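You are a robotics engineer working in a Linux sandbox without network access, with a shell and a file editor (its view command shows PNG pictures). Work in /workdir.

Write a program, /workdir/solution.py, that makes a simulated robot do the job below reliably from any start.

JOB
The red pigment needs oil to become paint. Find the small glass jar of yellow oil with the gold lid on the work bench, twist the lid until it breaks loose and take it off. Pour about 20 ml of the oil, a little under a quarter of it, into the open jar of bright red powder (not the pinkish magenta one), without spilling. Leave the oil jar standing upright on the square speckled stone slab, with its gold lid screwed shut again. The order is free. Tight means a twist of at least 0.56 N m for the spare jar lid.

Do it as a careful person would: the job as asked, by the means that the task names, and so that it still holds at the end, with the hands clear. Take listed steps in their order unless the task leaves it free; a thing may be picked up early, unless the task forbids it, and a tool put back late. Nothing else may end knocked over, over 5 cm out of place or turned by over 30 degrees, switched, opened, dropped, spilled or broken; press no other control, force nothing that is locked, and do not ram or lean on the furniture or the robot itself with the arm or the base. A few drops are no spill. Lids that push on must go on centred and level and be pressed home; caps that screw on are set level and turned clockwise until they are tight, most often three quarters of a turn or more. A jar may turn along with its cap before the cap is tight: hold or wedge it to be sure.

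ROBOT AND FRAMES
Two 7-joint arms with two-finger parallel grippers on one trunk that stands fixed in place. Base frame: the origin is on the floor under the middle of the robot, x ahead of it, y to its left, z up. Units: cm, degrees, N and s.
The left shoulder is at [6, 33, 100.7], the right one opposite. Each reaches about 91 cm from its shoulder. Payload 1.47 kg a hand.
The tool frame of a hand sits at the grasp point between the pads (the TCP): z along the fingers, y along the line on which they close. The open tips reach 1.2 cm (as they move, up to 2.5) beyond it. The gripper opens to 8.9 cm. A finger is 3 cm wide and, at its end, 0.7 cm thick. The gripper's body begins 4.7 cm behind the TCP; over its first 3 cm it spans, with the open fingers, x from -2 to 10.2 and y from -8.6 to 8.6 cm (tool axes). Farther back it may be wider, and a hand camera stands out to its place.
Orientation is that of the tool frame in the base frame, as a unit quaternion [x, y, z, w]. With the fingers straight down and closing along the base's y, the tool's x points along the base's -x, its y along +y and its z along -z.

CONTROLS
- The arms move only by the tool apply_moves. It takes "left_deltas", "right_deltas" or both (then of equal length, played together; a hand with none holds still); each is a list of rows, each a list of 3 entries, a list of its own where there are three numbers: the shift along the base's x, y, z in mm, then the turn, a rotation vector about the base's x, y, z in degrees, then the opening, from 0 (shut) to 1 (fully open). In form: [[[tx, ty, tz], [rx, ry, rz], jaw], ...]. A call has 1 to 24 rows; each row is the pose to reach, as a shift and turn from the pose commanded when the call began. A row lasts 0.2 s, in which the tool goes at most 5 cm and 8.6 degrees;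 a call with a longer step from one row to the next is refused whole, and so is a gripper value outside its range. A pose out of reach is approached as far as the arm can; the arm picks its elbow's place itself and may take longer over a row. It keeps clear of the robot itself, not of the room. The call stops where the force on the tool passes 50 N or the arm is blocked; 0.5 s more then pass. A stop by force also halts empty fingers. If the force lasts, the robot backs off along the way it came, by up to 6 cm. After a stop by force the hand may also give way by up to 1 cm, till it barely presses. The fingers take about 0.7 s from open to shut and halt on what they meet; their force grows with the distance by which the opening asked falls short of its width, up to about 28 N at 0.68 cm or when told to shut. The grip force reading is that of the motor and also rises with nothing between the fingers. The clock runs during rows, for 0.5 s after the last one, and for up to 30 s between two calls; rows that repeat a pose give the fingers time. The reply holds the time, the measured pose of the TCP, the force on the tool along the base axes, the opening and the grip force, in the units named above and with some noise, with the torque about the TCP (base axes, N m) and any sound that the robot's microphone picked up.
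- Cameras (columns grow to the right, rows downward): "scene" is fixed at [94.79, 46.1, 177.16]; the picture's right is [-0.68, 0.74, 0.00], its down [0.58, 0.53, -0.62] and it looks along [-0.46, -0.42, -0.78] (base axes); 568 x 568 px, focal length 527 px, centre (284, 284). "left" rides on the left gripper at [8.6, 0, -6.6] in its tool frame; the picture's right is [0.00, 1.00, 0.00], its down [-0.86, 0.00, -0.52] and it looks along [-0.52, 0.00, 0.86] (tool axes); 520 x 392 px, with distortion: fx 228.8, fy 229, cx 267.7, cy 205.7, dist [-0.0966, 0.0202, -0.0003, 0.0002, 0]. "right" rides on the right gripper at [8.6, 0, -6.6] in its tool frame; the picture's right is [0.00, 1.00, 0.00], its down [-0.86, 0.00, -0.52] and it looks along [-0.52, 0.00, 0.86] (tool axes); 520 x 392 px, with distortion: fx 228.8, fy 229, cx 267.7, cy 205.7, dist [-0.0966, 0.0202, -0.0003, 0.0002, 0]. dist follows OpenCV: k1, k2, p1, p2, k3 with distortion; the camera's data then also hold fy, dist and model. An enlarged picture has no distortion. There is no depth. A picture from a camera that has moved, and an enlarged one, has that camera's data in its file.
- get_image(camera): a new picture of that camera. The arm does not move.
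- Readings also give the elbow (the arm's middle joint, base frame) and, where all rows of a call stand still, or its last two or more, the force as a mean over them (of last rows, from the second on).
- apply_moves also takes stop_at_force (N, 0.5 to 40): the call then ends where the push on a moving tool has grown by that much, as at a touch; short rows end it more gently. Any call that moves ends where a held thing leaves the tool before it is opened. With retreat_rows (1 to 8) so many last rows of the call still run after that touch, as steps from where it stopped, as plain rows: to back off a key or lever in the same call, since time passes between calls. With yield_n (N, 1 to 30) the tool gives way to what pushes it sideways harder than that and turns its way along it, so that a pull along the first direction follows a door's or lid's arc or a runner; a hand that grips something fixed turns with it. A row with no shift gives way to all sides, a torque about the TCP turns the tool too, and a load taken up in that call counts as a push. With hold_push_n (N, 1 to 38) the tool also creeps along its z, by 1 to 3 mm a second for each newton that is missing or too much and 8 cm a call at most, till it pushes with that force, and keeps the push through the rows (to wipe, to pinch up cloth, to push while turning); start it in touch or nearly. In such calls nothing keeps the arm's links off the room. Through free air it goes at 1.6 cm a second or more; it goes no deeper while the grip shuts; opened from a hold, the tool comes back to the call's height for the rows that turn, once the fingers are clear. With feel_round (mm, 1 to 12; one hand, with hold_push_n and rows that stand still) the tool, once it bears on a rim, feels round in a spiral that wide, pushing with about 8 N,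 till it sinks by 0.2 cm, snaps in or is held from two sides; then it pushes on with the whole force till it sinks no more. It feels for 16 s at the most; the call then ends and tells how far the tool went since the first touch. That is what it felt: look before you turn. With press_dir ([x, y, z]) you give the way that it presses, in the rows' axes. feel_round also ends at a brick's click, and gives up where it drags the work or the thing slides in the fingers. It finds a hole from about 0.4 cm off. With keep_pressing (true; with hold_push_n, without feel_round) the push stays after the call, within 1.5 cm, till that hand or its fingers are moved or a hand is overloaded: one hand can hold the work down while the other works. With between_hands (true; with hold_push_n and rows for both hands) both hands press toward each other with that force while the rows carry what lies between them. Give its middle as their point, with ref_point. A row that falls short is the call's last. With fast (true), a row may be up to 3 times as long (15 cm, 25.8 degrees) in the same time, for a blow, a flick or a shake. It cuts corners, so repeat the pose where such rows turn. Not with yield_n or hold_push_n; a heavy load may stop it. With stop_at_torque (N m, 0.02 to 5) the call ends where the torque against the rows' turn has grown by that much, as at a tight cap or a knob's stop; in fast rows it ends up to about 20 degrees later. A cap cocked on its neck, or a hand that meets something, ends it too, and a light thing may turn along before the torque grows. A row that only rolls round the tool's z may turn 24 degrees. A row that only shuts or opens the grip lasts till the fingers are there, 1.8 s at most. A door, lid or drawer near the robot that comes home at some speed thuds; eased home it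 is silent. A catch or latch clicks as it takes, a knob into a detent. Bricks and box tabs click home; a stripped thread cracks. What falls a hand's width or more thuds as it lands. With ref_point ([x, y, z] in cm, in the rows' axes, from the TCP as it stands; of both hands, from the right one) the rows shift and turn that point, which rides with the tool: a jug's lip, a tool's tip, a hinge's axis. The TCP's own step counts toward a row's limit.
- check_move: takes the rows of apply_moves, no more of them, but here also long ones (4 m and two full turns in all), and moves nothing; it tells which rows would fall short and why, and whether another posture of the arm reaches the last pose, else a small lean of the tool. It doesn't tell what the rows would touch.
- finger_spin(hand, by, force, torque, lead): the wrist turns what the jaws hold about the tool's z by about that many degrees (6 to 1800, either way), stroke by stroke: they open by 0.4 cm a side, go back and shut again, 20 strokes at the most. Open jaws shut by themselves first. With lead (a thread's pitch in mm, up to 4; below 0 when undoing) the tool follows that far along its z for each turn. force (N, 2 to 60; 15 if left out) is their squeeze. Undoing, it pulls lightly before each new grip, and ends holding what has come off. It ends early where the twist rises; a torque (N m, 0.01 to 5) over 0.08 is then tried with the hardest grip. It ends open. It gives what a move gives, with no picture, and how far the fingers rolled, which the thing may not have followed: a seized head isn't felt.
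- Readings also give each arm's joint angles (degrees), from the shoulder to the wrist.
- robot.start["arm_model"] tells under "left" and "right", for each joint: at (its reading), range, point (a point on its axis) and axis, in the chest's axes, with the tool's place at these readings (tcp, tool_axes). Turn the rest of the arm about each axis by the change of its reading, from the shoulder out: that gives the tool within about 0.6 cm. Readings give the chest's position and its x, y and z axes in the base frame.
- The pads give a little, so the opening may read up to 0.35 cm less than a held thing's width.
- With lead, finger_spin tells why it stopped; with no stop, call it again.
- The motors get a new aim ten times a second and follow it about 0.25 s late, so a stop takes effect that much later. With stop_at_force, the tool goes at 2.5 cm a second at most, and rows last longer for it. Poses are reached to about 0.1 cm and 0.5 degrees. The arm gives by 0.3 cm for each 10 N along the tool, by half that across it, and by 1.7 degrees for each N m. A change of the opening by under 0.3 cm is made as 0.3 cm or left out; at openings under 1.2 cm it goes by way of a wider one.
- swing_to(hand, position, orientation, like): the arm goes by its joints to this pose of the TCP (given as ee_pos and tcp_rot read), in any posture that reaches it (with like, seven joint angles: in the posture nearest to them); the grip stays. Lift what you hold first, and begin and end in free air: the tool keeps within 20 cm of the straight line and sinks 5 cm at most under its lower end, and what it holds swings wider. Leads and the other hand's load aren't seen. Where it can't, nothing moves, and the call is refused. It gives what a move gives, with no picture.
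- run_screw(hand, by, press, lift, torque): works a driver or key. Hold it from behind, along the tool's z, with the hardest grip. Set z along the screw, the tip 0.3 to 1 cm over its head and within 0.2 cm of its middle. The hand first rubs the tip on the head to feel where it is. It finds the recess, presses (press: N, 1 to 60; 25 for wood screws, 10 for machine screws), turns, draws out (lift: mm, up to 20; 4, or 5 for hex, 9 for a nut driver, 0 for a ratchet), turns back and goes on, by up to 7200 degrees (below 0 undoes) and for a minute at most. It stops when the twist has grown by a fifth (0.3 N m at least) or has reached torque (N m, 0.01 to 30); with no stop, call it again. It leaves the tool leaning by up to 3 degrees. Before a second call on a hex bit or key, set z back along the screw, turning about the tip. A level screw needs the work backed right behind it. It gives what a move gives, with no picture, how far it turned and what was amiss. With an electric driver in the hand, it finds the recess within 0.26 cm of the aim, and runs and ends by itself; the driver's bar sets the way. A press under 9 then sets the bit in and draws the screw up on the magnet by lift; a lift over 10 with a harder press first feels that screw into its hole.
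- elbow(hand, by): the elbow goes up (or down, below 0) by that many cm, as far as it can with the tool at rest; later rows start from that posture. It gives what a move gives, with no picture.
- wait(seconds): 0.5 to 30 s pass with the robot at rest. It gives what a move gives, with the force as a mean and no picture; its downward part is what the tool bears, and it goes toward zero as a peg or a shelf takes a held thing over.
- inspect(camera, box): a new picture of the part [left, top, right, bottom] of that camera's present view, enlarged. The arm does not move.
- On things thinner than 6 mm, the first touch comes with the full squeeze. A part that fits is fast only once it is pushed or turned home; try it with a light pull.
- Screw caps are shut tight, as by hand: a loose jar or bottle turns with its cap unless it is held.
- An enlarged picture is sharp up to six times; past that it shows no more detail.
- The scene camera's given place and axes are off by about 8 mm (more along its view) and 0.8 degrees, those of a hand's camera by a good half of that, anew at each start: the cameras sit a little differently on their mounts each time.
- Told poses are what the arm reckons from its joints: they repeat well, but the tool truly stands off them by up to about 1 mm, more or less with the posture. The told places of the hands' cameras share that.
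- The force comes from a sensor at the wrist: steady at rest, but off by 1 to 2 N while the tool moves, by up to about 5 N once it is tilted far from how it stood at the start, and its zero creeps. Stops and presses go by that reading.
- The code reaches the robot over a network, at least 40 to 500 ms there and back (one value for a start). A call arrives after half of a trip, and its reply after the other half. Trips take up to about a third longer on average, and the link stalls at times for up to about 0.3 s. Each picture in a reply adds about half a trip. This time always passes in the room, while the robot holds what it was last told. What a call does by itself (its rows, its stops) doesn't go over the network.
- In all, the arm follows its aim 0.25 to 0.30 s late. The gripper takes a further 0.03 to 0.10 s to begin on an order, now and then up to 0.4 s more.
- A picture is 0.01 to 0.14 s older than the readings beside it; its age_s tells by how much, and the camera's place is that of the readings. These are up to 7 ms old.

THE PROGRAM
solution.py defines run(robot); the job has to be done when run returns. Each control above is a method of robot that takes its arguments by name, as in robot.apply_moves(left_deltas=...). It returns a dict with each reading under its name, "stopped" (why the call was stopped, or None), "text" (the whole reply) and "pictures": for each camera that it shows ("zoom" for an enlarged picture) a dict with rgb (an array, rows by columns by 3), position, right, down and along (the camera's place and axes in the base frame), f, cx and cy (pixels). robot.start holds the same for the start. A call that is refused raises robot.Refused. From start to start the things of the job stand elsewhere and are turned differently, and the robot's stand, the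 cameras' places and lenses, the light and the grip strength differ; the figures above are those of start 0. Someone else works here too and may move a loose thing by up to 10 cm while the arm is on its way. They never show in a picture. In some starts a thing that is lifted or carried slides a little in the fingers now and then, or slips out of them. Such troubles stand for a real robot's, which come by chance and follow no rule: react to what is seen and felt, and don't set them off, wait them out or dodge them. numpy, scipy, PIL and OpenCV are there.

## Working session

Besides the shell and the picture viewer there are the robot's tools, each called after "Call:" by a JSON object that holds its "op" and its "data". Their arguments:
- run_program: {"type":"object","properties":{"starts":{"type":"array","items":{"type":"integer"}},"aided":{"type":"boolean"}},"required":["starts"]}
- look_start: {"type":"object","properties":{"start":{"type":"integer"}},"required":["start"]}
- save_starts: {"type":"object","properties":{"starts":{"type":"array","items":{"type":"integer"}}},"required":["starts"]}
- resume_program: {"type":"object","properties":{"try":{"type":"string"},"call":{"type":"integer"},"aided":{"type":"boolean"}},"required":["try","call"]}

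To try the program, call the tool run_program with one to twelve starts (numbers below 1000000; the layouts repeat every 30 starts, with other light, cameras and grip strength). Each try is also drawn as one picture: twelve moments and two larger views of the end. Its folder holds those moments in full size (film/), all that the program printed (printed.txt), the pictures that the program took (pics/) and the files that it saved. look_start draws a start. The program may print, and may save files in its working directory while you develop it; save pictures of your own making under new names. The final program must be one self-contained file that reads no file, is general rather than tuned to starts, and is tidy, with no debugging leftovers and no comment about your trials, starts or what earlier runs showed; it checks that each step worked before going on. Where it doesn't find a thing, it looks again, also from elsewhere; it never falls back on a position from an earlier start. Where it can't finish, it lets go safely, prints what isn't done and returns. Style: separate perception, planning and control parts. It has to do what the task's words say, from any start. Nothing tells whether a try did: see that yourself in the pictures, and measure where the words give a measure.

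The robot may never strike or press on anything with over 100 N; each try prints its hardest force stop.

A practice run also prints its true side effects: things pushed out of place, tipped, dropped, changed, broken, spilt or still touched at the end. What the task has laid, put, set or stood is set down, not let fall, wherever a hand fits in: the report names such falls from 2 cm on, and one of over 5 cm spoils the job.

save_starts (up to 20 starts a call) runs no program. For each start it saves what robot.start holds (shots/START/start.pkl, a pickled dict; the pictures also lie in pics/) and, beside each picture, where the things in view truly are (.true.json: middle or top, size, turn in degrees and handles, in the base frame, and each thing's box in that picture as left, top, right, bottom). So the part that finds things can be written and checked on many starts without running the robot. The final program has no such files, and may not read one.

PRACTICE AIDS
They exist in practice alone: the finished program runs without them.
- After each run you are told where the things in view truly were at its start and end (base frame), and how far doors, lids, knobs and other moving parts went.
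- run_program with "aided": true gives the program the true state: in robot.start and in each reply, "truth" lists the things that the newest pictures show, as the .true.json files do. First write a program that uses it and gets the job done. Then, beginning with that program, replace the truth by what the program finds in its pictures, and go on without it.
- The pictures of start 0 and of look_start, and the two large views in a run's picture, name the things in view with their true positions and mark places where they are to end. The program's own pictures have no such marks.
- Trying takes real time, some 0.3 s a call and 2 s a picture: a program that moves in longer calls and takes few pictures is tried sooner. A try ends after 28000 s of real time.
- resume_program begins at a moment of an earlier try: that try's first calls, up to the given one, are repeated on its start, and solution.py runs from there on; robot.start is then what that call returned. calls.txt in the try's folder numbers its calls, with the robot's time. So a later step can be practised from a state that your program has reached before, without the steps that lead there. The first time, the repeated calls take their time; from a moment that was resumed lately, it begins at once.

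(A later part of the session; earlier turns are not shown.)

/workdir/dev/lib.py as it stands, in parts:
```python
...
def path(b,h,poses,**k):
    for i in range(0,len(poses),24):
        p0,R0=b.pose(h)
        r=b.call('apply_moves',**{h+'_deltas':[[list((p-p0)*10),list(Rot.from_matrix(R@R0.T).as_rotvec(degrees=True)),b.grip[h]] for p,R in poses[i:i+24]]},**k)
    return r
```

View /workdir/pics/m1.png

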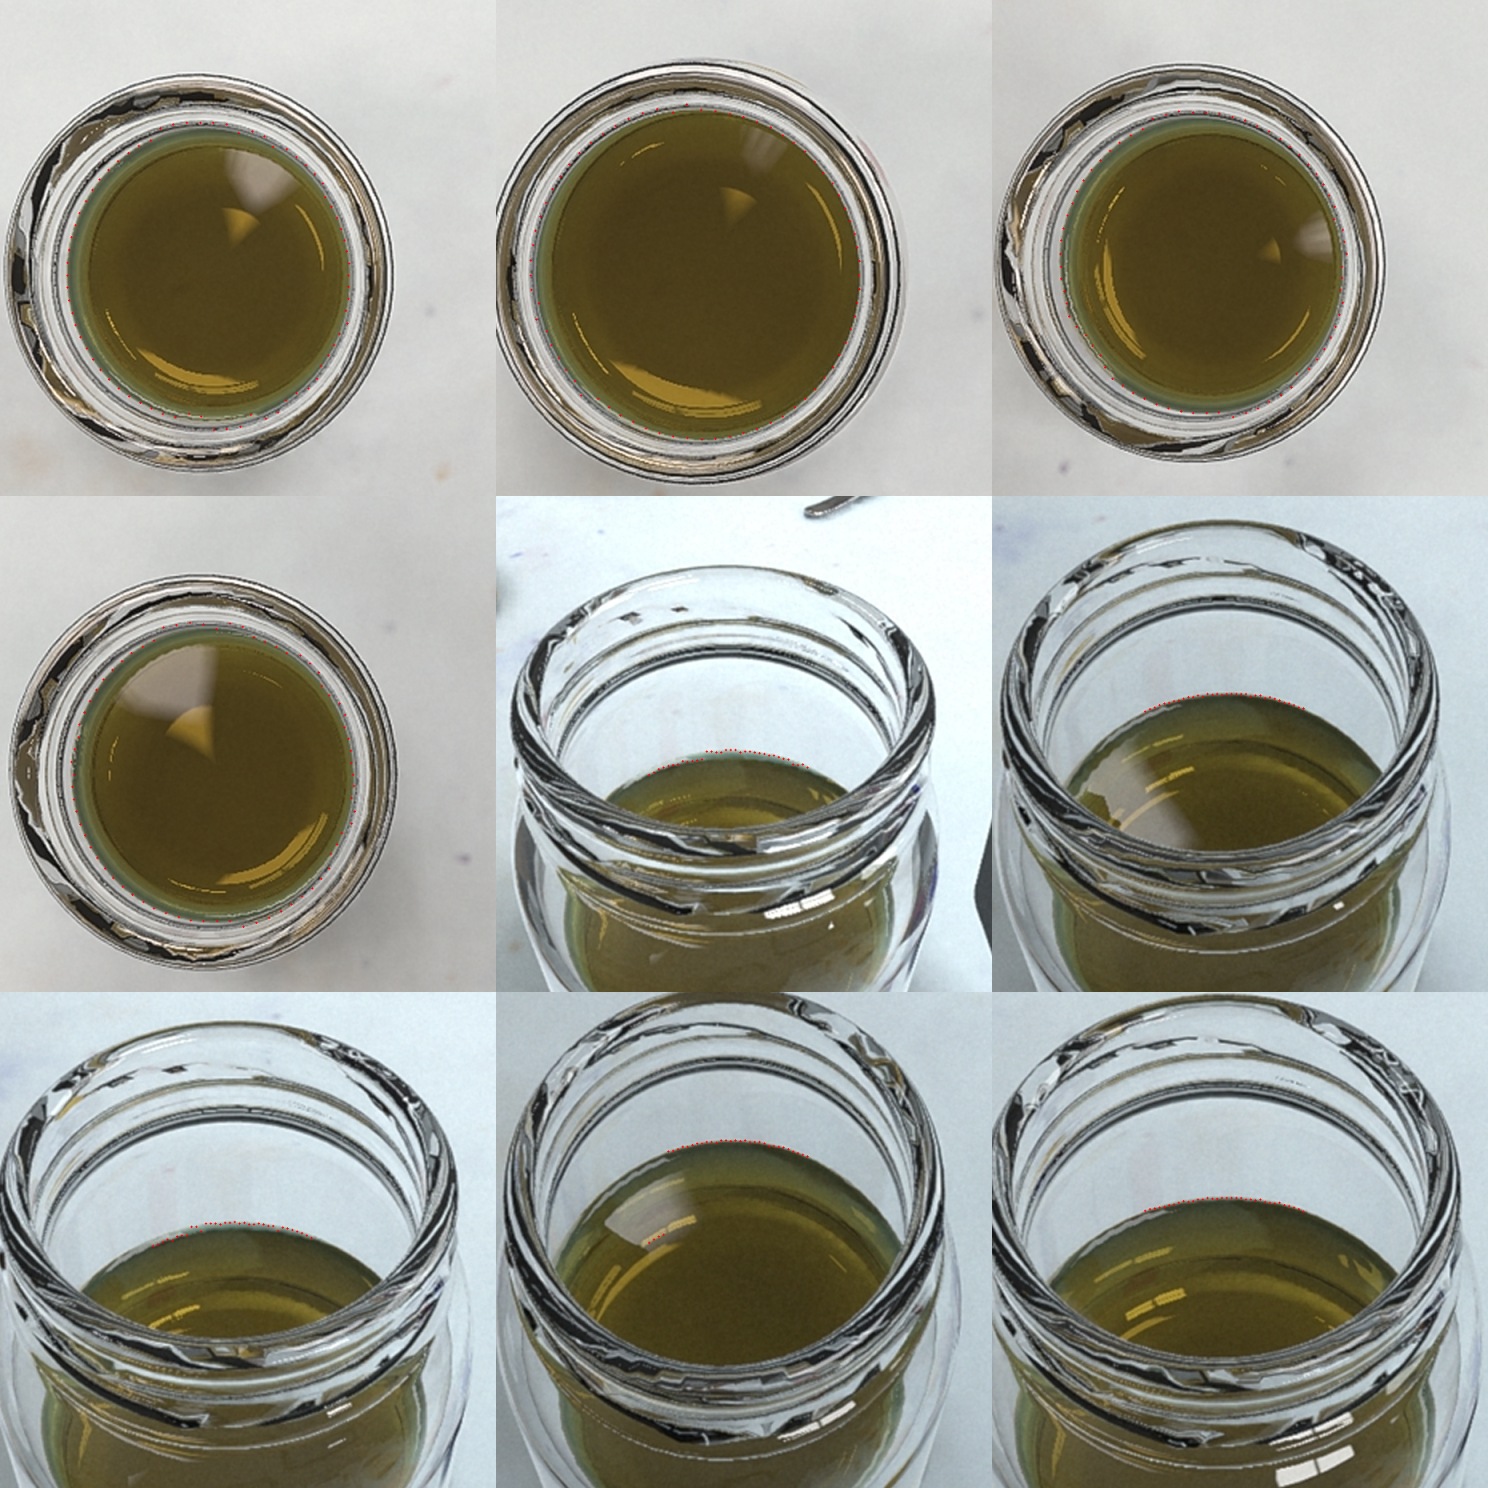

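```bash
cd /workdir; cat > dev/geo.py <<'E'
import pickle, numpy as np, cv2
from scipy.optimize import least_squares
from scipy.spatial.transform import Rotation as Rot
from scipy.ndimage import map_coordinates, gaussian_filter
np.set_printoptions(precision=3,suppress=True,linewidth=200)
d=pickle.load(open('runs/013_start1/shots.pkl','rb'))
S={s['tag']:s['pic'] for s in d['shots'] if 'dist' not in s['pic']}
def cam(p,m):
    A=np.c_[p['right'],p['down'],p['along']]
    return np.array(p['position'])+A@m[:3], A@Rot.from_rotvec(np.radians(m[3:])).as_matrix()
def proj(p,m,X):
    c,A=cam(p,m); q=(X-c)@A; return np.c_[p['cx']+p['f']*q[:,0]/q[:,2],p['cy']+p['f']*q[:,1]/q[:,2]]
def rays(p,m,P):
    c,A=cam(p,m); v=np.c_[(P[:,0]-p['cx'])/p['f'],(P[:,1]-p['cy'])/p['f'],np.ones(len(P))]@A.T; return c,v
def circ(c,r,z,a): return np.c_[c[0]+r*np.cos(a),c[1]+r*np.sin(a),np.full(len(a),z)]
def res(p,m,P,cxy,r,z):
    c,v=rays(p,m,P); X=c+v*((z-c[2])/v[:,2])[:,None]; a=np.arctan2(X[:,1]-cxy[1],X[:,0]-cxy[0])
    q=proj(p,m,circ(cxy,r,z,a)); q2=proj(p,m,circ(cxy,r,z,a+.01)); t=q2-q; t/=np.linalg.norm(t,axis=1)[:,None]
    return (P-q)[:,0]*t[:,1]-(P-q)[:,1]*t[:,0]
def first_edge(p,m,cxy,r,z,a,w,thr,ch=2):
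    g=gaussian_filter(p['rgb'][...,ch].astype(float),.6); q=proj(p,m,circ(cxy,r,z,a)); o=proj(p,m,circ(cxy,r+.05,z,a)); t=proj(p,m,circ(cxy,r,z,a+.01))-q
    n=np.c_[t[:,1],-t[:,0]]; n/=np.linalg.norm(n,axis=1)[:,None]; n*=np.sign(((o-q)*n).sum(1))[:,None]
    s=np.arange(w,-w,-.25); P=[]
    for qq,nn in zip(q,n):
        x=qq+s[:,None]*nn; v=map_coordinates(g,[x[:,1],x[:,0]],order=1,mode='nearest'); gr=-np.gradient(v)*4
        ok=[i for i in range(1,len(s)-1) if gr[i]>thr and gr[i]>=gr[i-1] and gr[i]>=gr[i+1]]
        if ok: P.append(x[ok[0]])
    return np.array(P).reshape(-1,2)
R=['r0_0','r0_3','r1.5_3','r0_6','r3_7']; L=['l-30_9','l-30_14','l30_9','l-80_9','l-30_22']
x=np.r_[np.zeros(12),44.1,2.1,2.8,94.45,3.0,89.8]
for it,w in enumerate((30,22,10,5,4)):
    obs=[]
    for t in R:
        obs.append((t,0,0,first_edge(S[t],x[:6],x[12:14],x[14],x[15],np.radians(55+np.arange(-115,116,4)),w,6)))
        if it: obs.append((t,0,1,first_edge(S[t],x[:6],x[12:14],x[16],x[17],np.radians(55+np.linspace(-1,1,30)*{'r0_0':33,'r0_3':55,'r1.5_3':42,'r0_6':55,'r3_7':48}[t]),w,10)))
    for t in L[:4]:
        obs.append((t,6,0,first_edge(S[t],x[6:12],x[12:14],x[14],x[15],np.radians(np.arange(0,360,6)),w,8)))
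    def F(x):
        o=[res(S[t],x[k:k+6],P,x[12:14],*x[14+2*j:16+2*j]) for t,k,j,P in obs]
        return np.r_[np.concatenate(o),x[:12]/.3,(x[12:14]-[44.1,2.1])/.02,(x[15]-94.48)/.01,(x[16]-3)/1,(x[17]-89.8)/2]
    s=least_squares(F,x,loss='soft_l1',f_scale=.7); x=s.x; print(x,np.median(np.abs(s.fun)))
print('sd',np.sqrt(np.diag(np.linalg.inv(s.jac.T@s.jac))))
ims=[]
for t in R+L[:4]:
    im=cv2.resize(S[t]['rgb'][...,::-1],None,fx=2,fy=2,interpolation=cv2.INTER_CUBIC); k=0 if t in R else 6
    for j in (0,1):
        for u,v in proj(S[t],x[k:k+6],circ(x[12:14],*x[14+2*j:16+2*j],np.radians(np.arange(0,360,6)))): cv2.circle(im,(int(u*2+1),int(v*2+1)),1,(255,0,0) if j==0 else (255,0,255),-1)
    for tt,k,j,P in obs:
        if tt==t:
            for u,v in P: cv2.circle(im,(int(u*2+1),int(v*2+1)),1,(0,0,255),-1)
    ims.append(im[40:680,200:840])
cv2.imwrite('pics/m1.png',cv2.resize(np.vstack([np.hstack(ims[i:i+3]) for i in (0,3,6)]),None,fx=.8,fy=.8,interpolation=cv2.INTER_AREA))
E
python3 dev/geo.py
```

```text
[ 0.278  0.06  -0.857  0.299 -0.725  0.029  0.637  0.058 -0.758 -0.353 -0.485 -0.04  44.093  2.18   2.776 94.48   3.    89.8  ] 0.49956377559756604
[ 0.272  0.083 -0.872  0.351 -0.714  0.017  0.621  0.044 -0.735 -0.41  -0.379 -0.039 44.09   2.182  2.764 94.48   3.088 89.692] 0.3249076431130359
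[ 0.268  0.083 -0.881  0.355 -0.703  0.004  0.636  0.044 -0.736 -0.407 -0.462 -0.042 44.09   2.181  2.765 94.48   3.086 89.694] 0.28329744451729366
[ 0.269  0.083 -0.877  0.346 -0.716 -0.02   0.62   0.049 -0.73  -0.377 -0.378 -0.04  44.09   2.181  2.763 94.48   3.085 89.692] 0.2756525931447326
[ 0.266  0.084 -0.863  0.334 -0.692  0.006  0.598  0.049 -0.722 -0.365 -0.263 -0.036 44.09   2.181  2.759 94.48   3.081 89.695] 0.2880214227774676
sd [0.014 0.015 0.021 0.052 0.072 0.084 0.014 0.014 0.02  0.064 0.088 0.305 0.004 0.004 0.004 0.01  0.018 0.028]
```

View /workdir/pics/m1.png

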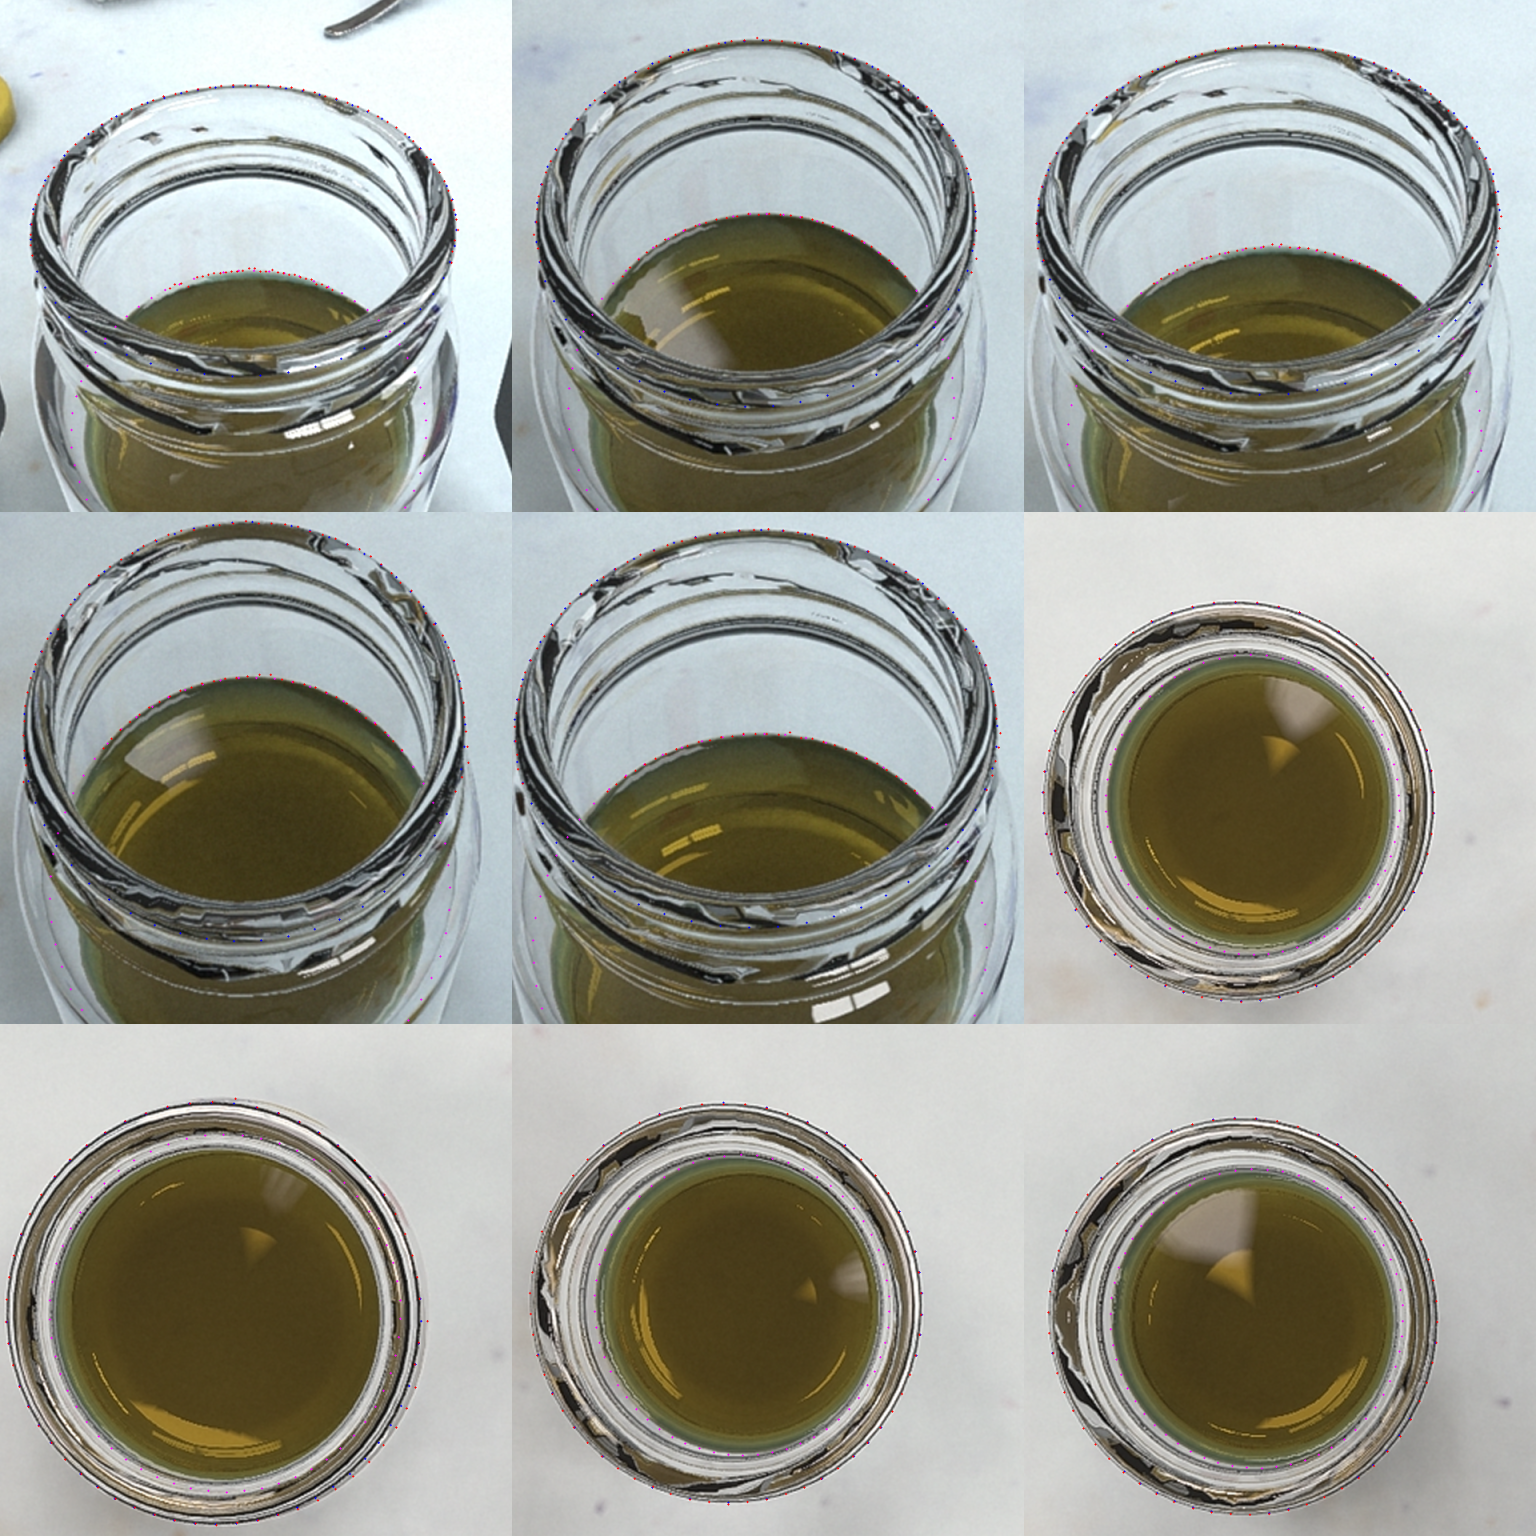

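```bash
cd /workdir; cat > dev/data.py <<'E'
import pickle, json, glob, numpy as np, cv2
def start(n):
    st=pickle.load(open(f'/workdir/shots/{n}/start.pkl','rb')); T={}
    for c in ('left','right','scene'):
        for t in json.load(open(f'/workdir/shots/{n}/pics/000_{c}.true.json'))['things']: T[t['name']]=t
    return st,T
def runs(pat='01[12]_start*'):
    for f in sorted(glob.glob(f'/workdir/runs/{pat}/shots.pkl')): yield f.split('/')[-2],pickle.load(open(f,'rb'))
def grid(ims,cols,out,w=None):
    if w: ims=[cv2.resize(i,(w,int(i.shape[0]*w/i.shape[1])),interpolation=cv2.INTER_AREA if w<i.shape[1] else cv2.INTER_CUBIC) for i in ims]
    H=max(i.shape[0] for i in ims); W=max(i.shape[1] for i in ims); n=-(-len(ims)//cols)
    G=np.zeros((n*H,cols*W,3),np.uint8)
    for k,i in enumerate(ims):
        if i.ndim==2: i=np.dstack([i]*3)
        G[k//cols*H:k//cols*H+i.shape[0],k%cols*W:k%cols*W+i.shape[1]]=i
    cv2.imwrite(out,G[...,::-1])
def label(im,t):
    im=np.ascontiguousarray(im); cv2.putText(im,str(t),(3,14),0,0.5,(0,0,0),3); cv2.putText(im,str(t),(3,14),0,0.5,(255,255,0),1); return im
E
cat > /tmp/a.py <<'E'
import sys; sys.path.insert(0,'/workdir/dev')
from data import *
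from lib import proj
import colorsys
for n in range(30):
    st,T=start(n); J=np.array(T['spare jar']['centre']); R=np.array(T['red pigment jar']['centre']); S=T['granite grinding slab']
    p=st['pictures']['scene']; im=p['rgb'].astype(float)
    def col(X):
        u,v=proj(p,X); return im[int(v)-1:int(v)+2,int(u)-1:int(u)+2].reshape(-1,3).mean(0).astype(int)
    near=sorted((round(float(np.linalg.norm(np.array(t['centre'][:2])-J[:2])),1),k) for k,t in T.items() if 'spare' not in k and t['foot_top_z'][1]>89 and t['foot_top_z'][0]<90)[:2]
    print(n,J[:2],R[:2],S['centre'][:2],S['yaw'],'lid',col([*J[:2],94.8]),'red',col([*R[:2],91]),'bench',col([45,10,86]),near)
st,T=start(0)
for k,t in T.items(): print(k,t['centre'],t['size'])
E
python3 /tmp/a.py
```

```text
0 [ 43.3 -22.9] [ 56.4 -28.1] [73.1, 33.5] -175.0 lid [170 157  74] red [162  50  67] bench [192 210 225] [(14.1, 'red pigment jar')]
1 [55.2 -9.1] [ 46.6 -25. ] [62.0, 34.6] -5.0 lid [193 179  82] red [205  75  92] bench [209 228 239] [(18.1, 'red pigment jar')]
2 [46.6 -9. ] [ 73.2 -18.3] [68.7, 34.3] -173.0 lid [174 173 143] red [148  42  51] bench [169 183 184] [(28.2, 'red pigment jar')]
3 [ 57.4 -35.3] [ 84.8 -40.5] [71.5, 28.5] -87.0 lid [180 179  91] red [198  22  60] bench [174 204 225] [(27.9, 'red pigment jar')]
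4 [ 43. -23.] [ 63.2 -23.3] [63.2, 28.2] 174.0 lid [189 173  78] red [196 115 124] bench [208 226 235] [(20.2, 'red pigment jar')]
5 [51.5 -8.1] [ 73.2 -23.3] [51.6, 27.7] -178.0 lid [171 149  69] red [145  58  67] bench [188 196 200] [(26.5, 'red pigment jar')]
6 [ 45.7 -20.9] [ 68.2 -18.3] [51.4, 31.8] -174.0 lid [167 160  82] red [148  53  69] bench [176 198 214] [(22.6, 'red pigment jar')]
7 [ 34.7 -10.2] [ 68.2 -28.3] [65.4, 24.9] -84.0 lid [172 158  72] red [196  91 103] bench [190 207 217] [(38.1, 'red pigment jar')]
8 [53.3 -9.4] [ 57.4 -34.1] [67.1, 27.4] -88.0 lid [166 175 180] red [178 129 140] bench [173 183 192] [(25.0, 'red pigment jar')]
9 [ 32.6 -28. ] [ 46.  -19.7] [70.2, 24.2] 78.0 lid [144 137  63] red [166  62  78] bench [161 182 195] [(15.8, 'red pigment jar')]
10 [45.   5.3] [ 52.2 -38.9] [69.3, 27.7] 85.0 lid [160 145  72] red [173  22  46] bench [157 141  66] [(44.8, 'red pigment jar')]
11 [32.6 -7.6] [ 47.4 -32.3] [66.5, 23.5] -87.0 lid [174 155  71] red [234 191 199] bench [211 226 233] [(28.8, 'red pigment jar')]
12 [ 52.6 -14.3] [ 50.1 -34.3] [78.3, 22.0] 85.0 lid [173 158  71] red [181  69  85] bench [189 206 215] [(20.2, 'red pigment jar')]
13 [ 55.4 -38.4] [ 73.2 -23.3] [70.0, 26.2] -91.0 lid [177 167  82] red [141  88 113] bench [175 195 210] [(23.3, 'red pigment jar'), (31.3, 'violet pigment jar')]
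14 [ 48. -28.] [ 73.2 -23.3] [65.9, 28.1] -1.0 lid [191 173  86] red [178  63  74] bench [200 212 219] [(25.6, 'red pigment jar')]
15 [ 38.  -19.7] [ 73.2 -23.3] [71.5, 28.5] -87.0 lid [166 146  64] red [205 107 117] bench [191 203 212] [(35.4, 'red pigment jar')]
16 [41.  -6.9] [ 68.2 -18.3] [66.5, 33.5] -87.0 lid [174 156  74] red [193 127 139] bench [191 204 211] [(29.5, 'red pigment jar')]
17 [ 39.2 -31.9] [ 73.2 -23.3] [71.5, 28.5] -87.0 lid [146 131  58] red [159  50  63] bench [170 183 189] [(35.1, 'red pigment jar')]
18 [44.8 -2.6] [ 68.2 -28.3] [66.5, 23.5] -87.0 lid [173 158  72] red [206 125 139] bench [177 192 202] [(34.8, 'red pigment jar')]
19 [ 49.6 -16.1] [ 73.2 -23.3] [63.4, 26.5] -2.0 lid [177 169  79] red [155  58  74] bench [201 229 247] [(24.7, 'red pigment jar')]
20 [ 37.5 -26.3] [ 68.2 -28.3] [60.1, 21.6] -178.0 lid [179 168  93] red [109  89  98] bench [184 203 216] [(30.8, 'red pigment jar')]
21 [ 51.4 -31.2] [ 73.2 -18.3] [69.0, 33.7] -173.0 lid [167 146  68] red [135  88 110] bench [186 193 203] [(25.3, 'red pigment jar')]
22 [48.3  6.5] [ 57.1 -25.2] [61.5, 26.8] -96.0 lid [164 152  69] red [181  64  84] bench [68 67 45] [(32.9, 'red pigment jar')]
23 [43.5 -9.6] [ 46.9 -25.9] [69.7, 29.6] 93.0 lid [189 158  72] red [166  48  59] bench [191 190 199] [(16.7, 'red pigment jar')]
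24 [ 53.7 -16. ] [ 68.2 -28.3] [71.8, 24.4] 85.0 lid [184 165  91] red [99 56 62] bench [194 203 213] [(19.0, 'red pigment jar')]
25 [53.3  1.2] [ 73.2 -28.3] [74.2, 23.6] 97.0 lid [174 157  71] red [200  27  55] bench [189 203 214] [(35.6, 'red pigment jar')]
26 [47.4  1.1] [ 73.2 -23.3] [59.9, 26.9] 83.0 lid [184 168  78] red [221  32  65] bench [195 214 225] [(35.5, 'red pigment jar')]
27 [ 45.3 -17.1] [ 51.6 -37.2] [59.3, 26.0] 91.0 lid [174 160  74] red [216 183 195] bench [193 211 223] [(21.1, 'red pigment jar')]
28 [64.6  3.7] [54.4 -6.5] [70.1, 34.5] -86.0 lid [198 180  88] red [182  49  66] bench [203 220 232] [(14.4, 'red pigment jar')]
29 [39.2 -2.5] [ 53.2 -27.1] [74.0, 28.8] 93.0 lid [156 139  63] red [178  47  65] bench [171 182 194] [(28.3, 'red pigment jar')]
spare jar [43.3, -22.9, 90.3] [6.7, 6.7, 8.6]
red pigment jar [56.4, -28.1, 91.7] [8.3, 8.3, 11.5]
granite grinding slab [73.1, 33.5, 87.0] [20.0, 20.0, 2.0]
spare jar lid [43.3, -22.9, 94.3] [6.2, 6.1, 1.0]
```

```bash
cd /workdir; cat > /tmp/b.py <<'E'
import sys; sys.path.insert(0,'/workdir/dev')
from data import *
for name,d in runs('012_start7'):
    ims=[label(s['pic']['rgb'].copy(),s['tag']+' '+s['cam']) for s in d['shots']]
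    grid(ims,6,'/workdir/pics/m1.png',330)
E
python3 /tmp/b.py
```

```text
(no output)
```

View /workdir/pics/m1.png

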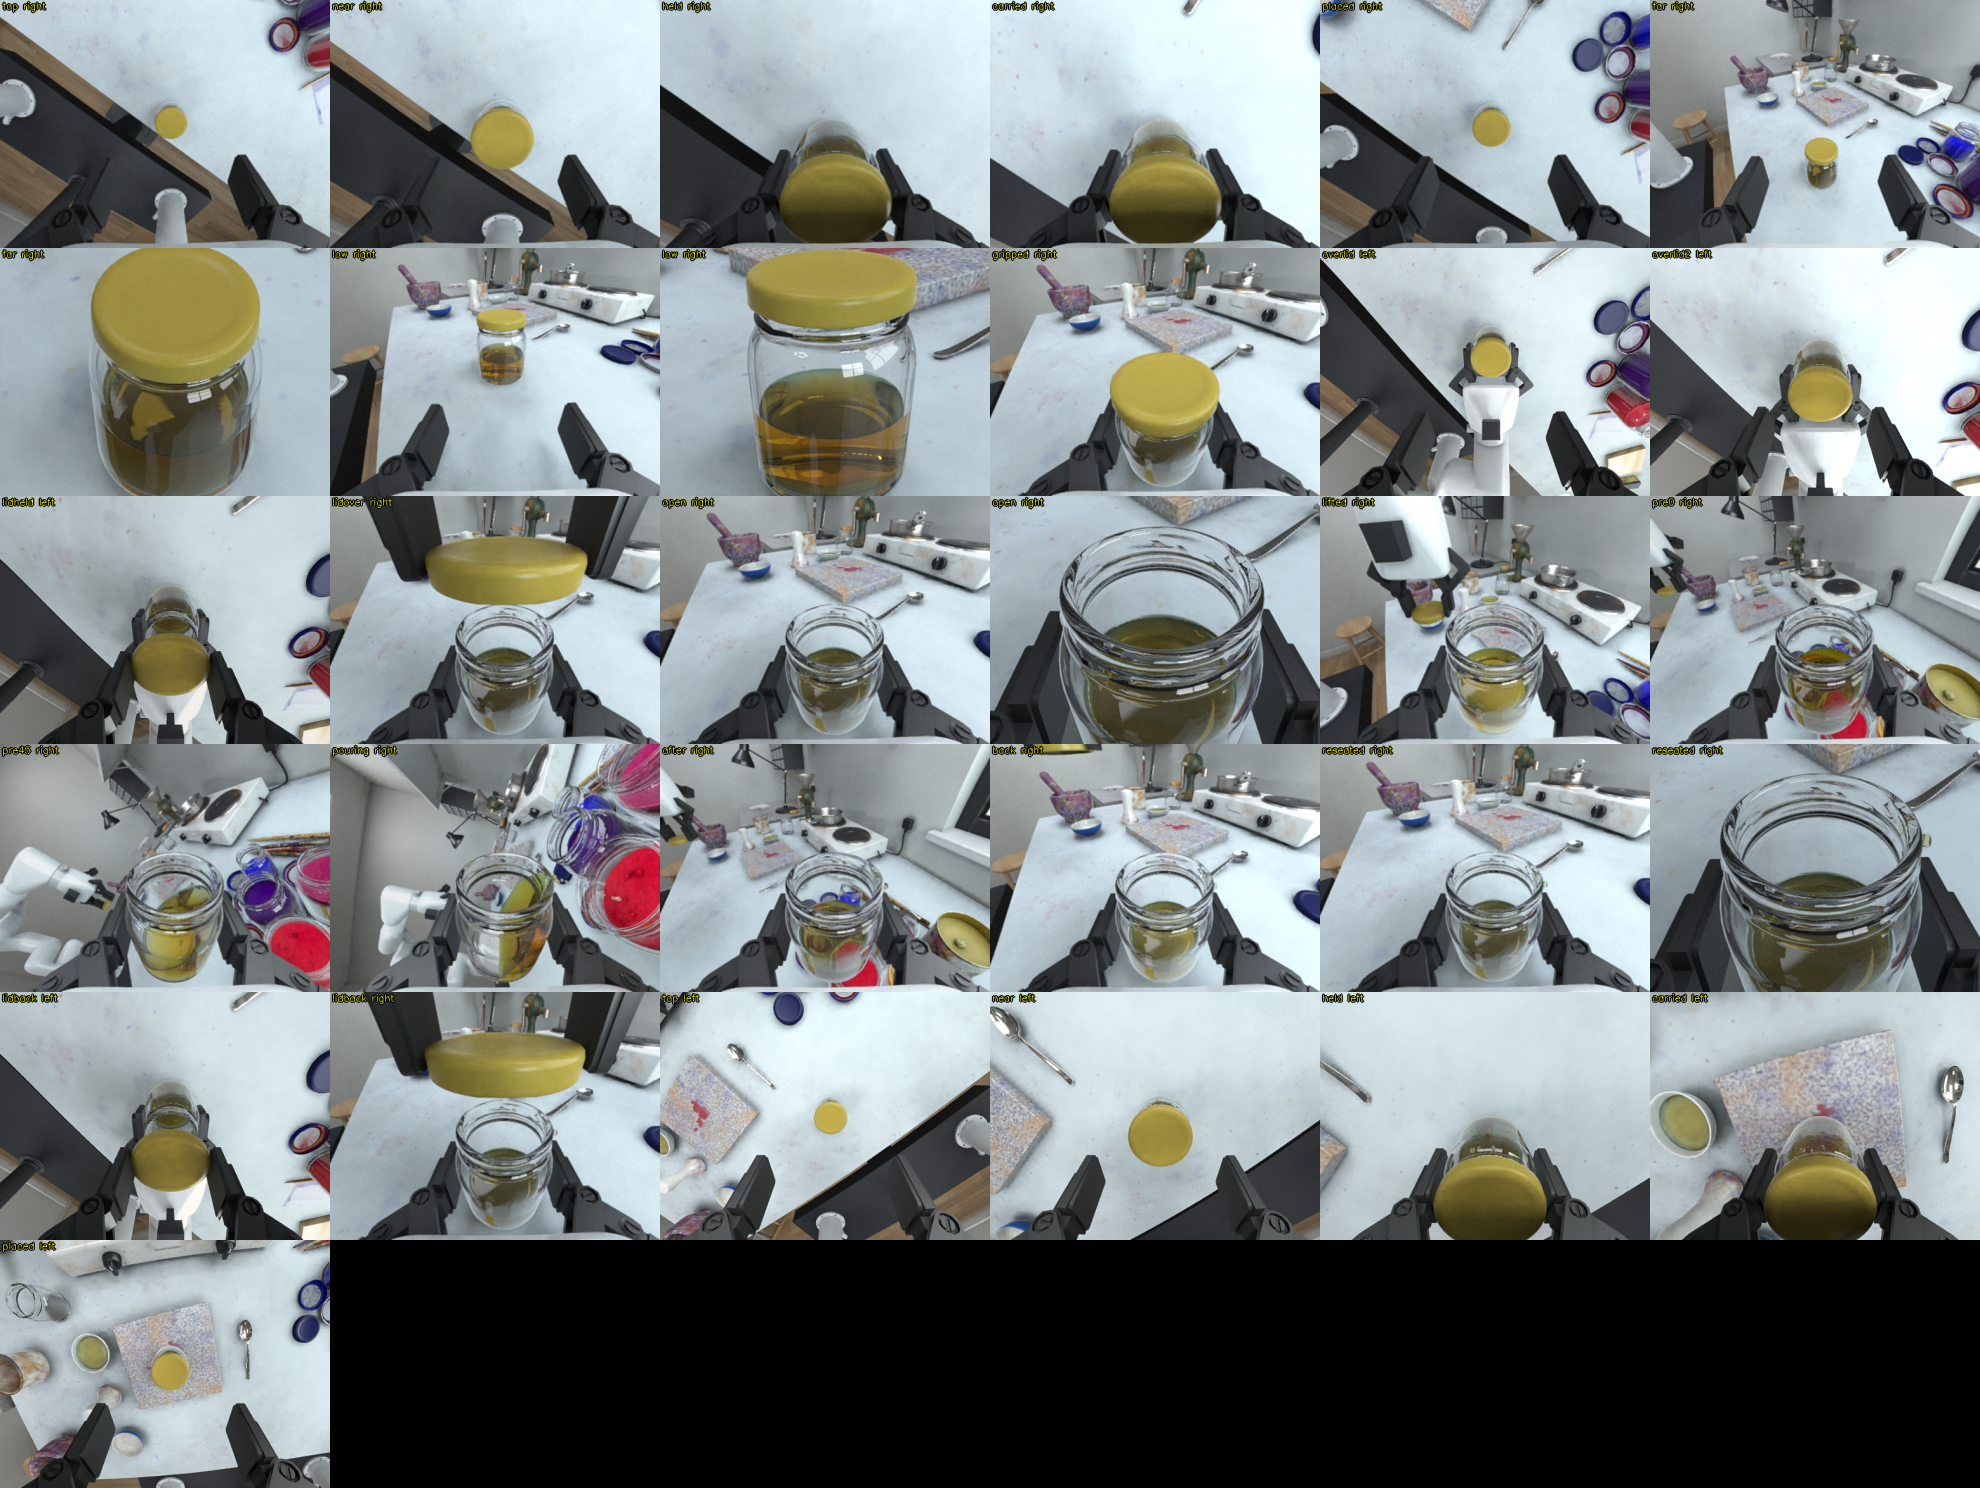

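```bash
cd /workdir; cat > dev/p0.py <<'E'
import numpy as np, cv2
from scipy.spatial.transform import Rotation
class View:
    def __init__(self, picture, mount=np.zeros(6)):
        told = np.column_stack([picture['right'], picture['down'], picture['along']])
        self.picture = picture
        self.origin = np.asarray(picture['position']) + told @ mount[:3]
        self.axes = told @ Rotation.from_rotvec(mount[3:], degrees=True).as_matrix()
    def project(self, points):
        p = self.picture
        local = (np.asarray(points) - self.origin) @ self.axes
        depth = np.maximum(local[..., 2], 1e-3)
        x, y = np.clip(local[..., 0] / depth,-9,9), np.clip(local[..., 1] / depth,-9,9)
        k1, k2, p1, p2, k3 = p.get('dist', np.zeros(5))
        r2 = x * x + y * y
        gain = 1 + r2 * (k1 + r2 * (k2 + r2 * k3))
        u = x * gain + 2 * p1 * x * y + p2 * (r2 + 2 * x * x)
        v = y * gain + 2 * p2 * x * y + p1 * (r2 + 2 * y * y)
        return np.stack([p['cx'] + p['f'] * u, p['cy'] + p.get('fy', p['f']) * v], -1)
def sample(image, pixels, outside=np.nan):
    m=pixels.astype(np.float32)
    return cv2.remap(image, m[...,0], m[...,1], cv2.INTER_LINEAR, borderMode=cv2.BORDER_CONSTANT, borderValue=(outside,)*4)
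def balanced(rgb):
    im=rgb.astype(np.float32); px=im[::4,::4].reshape(-1,3); hi,lo=px.max(1),px.min(1)
    ok=(hi<250)&(lo>0.68*hi); px=px[ok]; s=px.sum(1); px=px[s>=np.percentile(s,55)]
    return im/np.median(px,0)
E
cat > /tmp/a.py <<'E'
import sys; sys.path.insert(0,'/workdir/dev')
from data import *; from p0 import *
np.set_printoptions(precision=2,suppress=True,linewidth=200)
X,Y=np.meshgrid(np.arange(100,15,-.33),np.arange(60,-60,-.33),indexing='ij')
ims=[]
for n in (2,8,13,20,24,28):
    st,T=start(n)
    for c in ('scene','left','right'):
        p=st['pictures'][c]; b=balanced(p['rgb']); v=View(p)
        top=sample(b,v.project(np.dstack([X,Y,X*0+87])),0)
        ims.append(label(np.clip(top*200,0,255).astype(np.uint8),f'{n} {c}'))
grid(ims,3,'/workdir/pics/m1.png',480)
for n in range(30):
    st,T=start(n); print(n,st['left_ee_pos'],st['right_ee_pos'],st['left_tcp_rot'],st['right_tcp_rot'],np.array(st['pictures']['scene']['position']))
E
python3 /tmp/a.py
```

```text
0 [38.76, 6.02, 120.84] [30.34, -24.76, 124.41] [-0.001, 1.0, 0.0, 0.0] [0.0, 1.0, 0.0, 0.0] [ 94.79  46.1  177.16]
1 [37.89, 9.93, 123.32] [35.42, -16.67, 124.23] [0.0, 1.0, 0.0, 0.0] [0.0, 1.0, 0.0, 0.0] [100.09 -48.65 152.97]
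2 [29.84, 11.73, 128.28] [35.01, -17.51, 124.13] [0.0, 1.0, 0.0, 0.0] [0.0, 1.0, 0.0, 0.0] [ 69.44  85.34 155.46]
3 [45.84, 6.44, 118.6] [32.35, -33.12, 127.56] [0.0, 1.0, 0.0, 0.0] [0.0, 1.0, 0.0, 0.001] [110.67 -94.91 190.73]
4 [31.37, 6.61, 125.3] [32.9, -21.3, 121.68] [0.0, 1.0, 0.0, 0.0] [0.0, 1.0, 0.0, -0.001] [ 71.15 -60.9  156.61]
5 [35.98, 15.5, 122.31] [33.74, -19.78, 123.04] [0.0, 1.0, 0.001, 0.0] [0.0, 1.0, -0.001, 0.0] [ 80.58  61.19 170.2 ]
6 [31.75, 4.62, 118.45] [33.09, -20.91, 127.93] [0.0, 1.0, 0.001, -0.001] [0.0, 1.0, -0.001, 0.0] [ 79.78  52.21 177.09]
7 [31.07, 7.94, 123.86] [33.26, -20.67, 123.86] [0.0, 1.0, 0.0, 0.0] [0.0, 1.0, 0.0, 0.0] [ 60.49 -68.29 164.55]
8 [30.14, 10.9, 126.36] [32.87, -21.32, 122.22] [0.0, 1.0, 0.0, 0.001] [0.001, 1.0, 0.0, 0.0] [ 98.52 -96.58 171.8 ]
9 [32.05, 0.15, 118.61] [26.51, -28.86, 128.82] [0.0, 1.0, 0.0, 0.0] [0.0, 1.0, 0.0, 0.0] [ 93.81 -58.27 152.62]
10 [27.98, 15.59, 128.27] [28.5, -14.6, 130.36] [0.0, 1.0, 0.0, -0.001] [-0.001, 1.0, 0.0, -0.001] [ 63.25 -57.6  181.93]
11 [37.36, 11.79, 122.23] [32.78, -21.47, 121.0] [0.0, 1.0, 0.001, 0.0] [0.001, 1.0, 0.0, 0.0] [ 89.3   25.5  179.05]
12 [31.66, 4.69, 118.6] [33.15, -20.95, 122.54] [0.0, 1.0, 0.0, 0.0] [0.0, 1.0, 0.0, 0.0] [ 93.19 -72.14 153.81]
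13 [53.07, 5.9, 118.46] [27.3, -28.02, 130.78] [-0.002, 1.0, -0.001, 0.0] [0.0, 1.0, 0.0, 0.0] [103.75  36.44 172.56]
14 [31.43, 6.37, 122.9] [31.79, -22.8, 122.32] [0.0, 1.0, 0.0, 0.0] [-0.001, 1.0, -0.001, 0.0] [ 96.83  82.   189.05]
15 [38.08, 9.18, 118.55] [27.77, -16.01, 130.4] [0.0, 1.0, 0.0, 0.0] [0.0, 1.0, 0.0, 0.0] [ 77.3  -54.68 169.79]
16 [34.92, 17.76, 124.14] [36.76, -13.18, 122.75] [0.0, 1.0, 0.0, 0.0] [0.0, 1.0, 0.001, 0.0] [104.44  -8.52 172.86]
17 [31.76, 4.18, 131.48] [39.23, -42.19, 123.35] [0.0, 1.0, 0.0, 0.0] [0.0, 1.0, 0.0, -0.001] [109.7  -34.78 169.39]
18 [30.56, 9.51, 126.64] [34.24, -18.97, 124.98] [0.001, 1.0, 0.0, 0.002] [0.001, 1.0, 0.001, -0.001] [ 86.4  -40.57 175.84]
19 [31.6, 5.48, 125.23] [33.96, -19.45, 122.19] [0.0, 1.0, 0.0, 0.0] [0.0, 1.0, 0.0, 0.001] [ 91.07  38.23 179.67]
20 [31.99, -1.16, 118.51] [31.69, -33.71, 125.23] [0.0, 1.0, 0.0, 0.0] [0.001, 1.0, -0.001, -0.002] [ 75.51  56.82 168.95]
21 [46.22, 2.01, 124.1] [28.7, -26.56, 124.58] [0.0, 1.0, 0.0, 0.0] [0.0, 1.0, -0.001, 0.0] [101.7   43.42 175.02]
22 [39.32, 24.38, 121.64] [30.45, -10.09, 126.64] [0.0, 1.0, 0.0, 0.0] [0.002, 1.0, 0.001, -0.002] [ 88.3  -53.96 155.84]
23 [38.05, 9.46, 123.46] [29.25, -13.12, 128.99] [0.0, 1.0, 0.0, 0.0] [0.0, 1.0, 0.0, 0.0] [ 95.9   97.37 173.9 ]
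24 [30.6, 9.45, 129.39] [30.71, -24.21, 128.13] [0.0, 1.0, 0.0, 0.0] [0.0, 1.0, -0.001, 0.0] [ 59.81  55.75 174.3 ]
25 [37.27, 12.16, 122.52] [36.33, -14.65, 124.21] [-0.001, 1.0, 0.0, 0.0] [0.001, 1.0, 0.0, 0.0] [110.28 -24.81 170.85]
26 [35.82, 15.85, 121.94] [35.87, -15.71, 125.22] [0.0, 1.0, 0.0, 0.0] [0.0, 1.0, 0.0, 0.0] [ 94.33 -46.08 166.39]
27 [31.14, 7.51, 124.69] [26.38, -18.22, 130.37] [0.0, 1.0, 0.0, 0.0] [0.0, 1.0, 0.0, 0.001] [ 77.86 -71.18 156.44]
28 [32.84, 21.25, 126.4] [30.14, -10.82, 127.64] [0.001, 1.0, 0.0, 0.0] [0.0, 1.0, 0.0, 0.0] [ 88.15  63.43 173.59]
29 [29.43, 12.48, 127.8] [34.11, -19.27, 120.88] [0.001, 1.0, 0.0, 0.0] [0.0, 1.0, -0.001, 0.0] [  91.8  -124.13  203.15]
```

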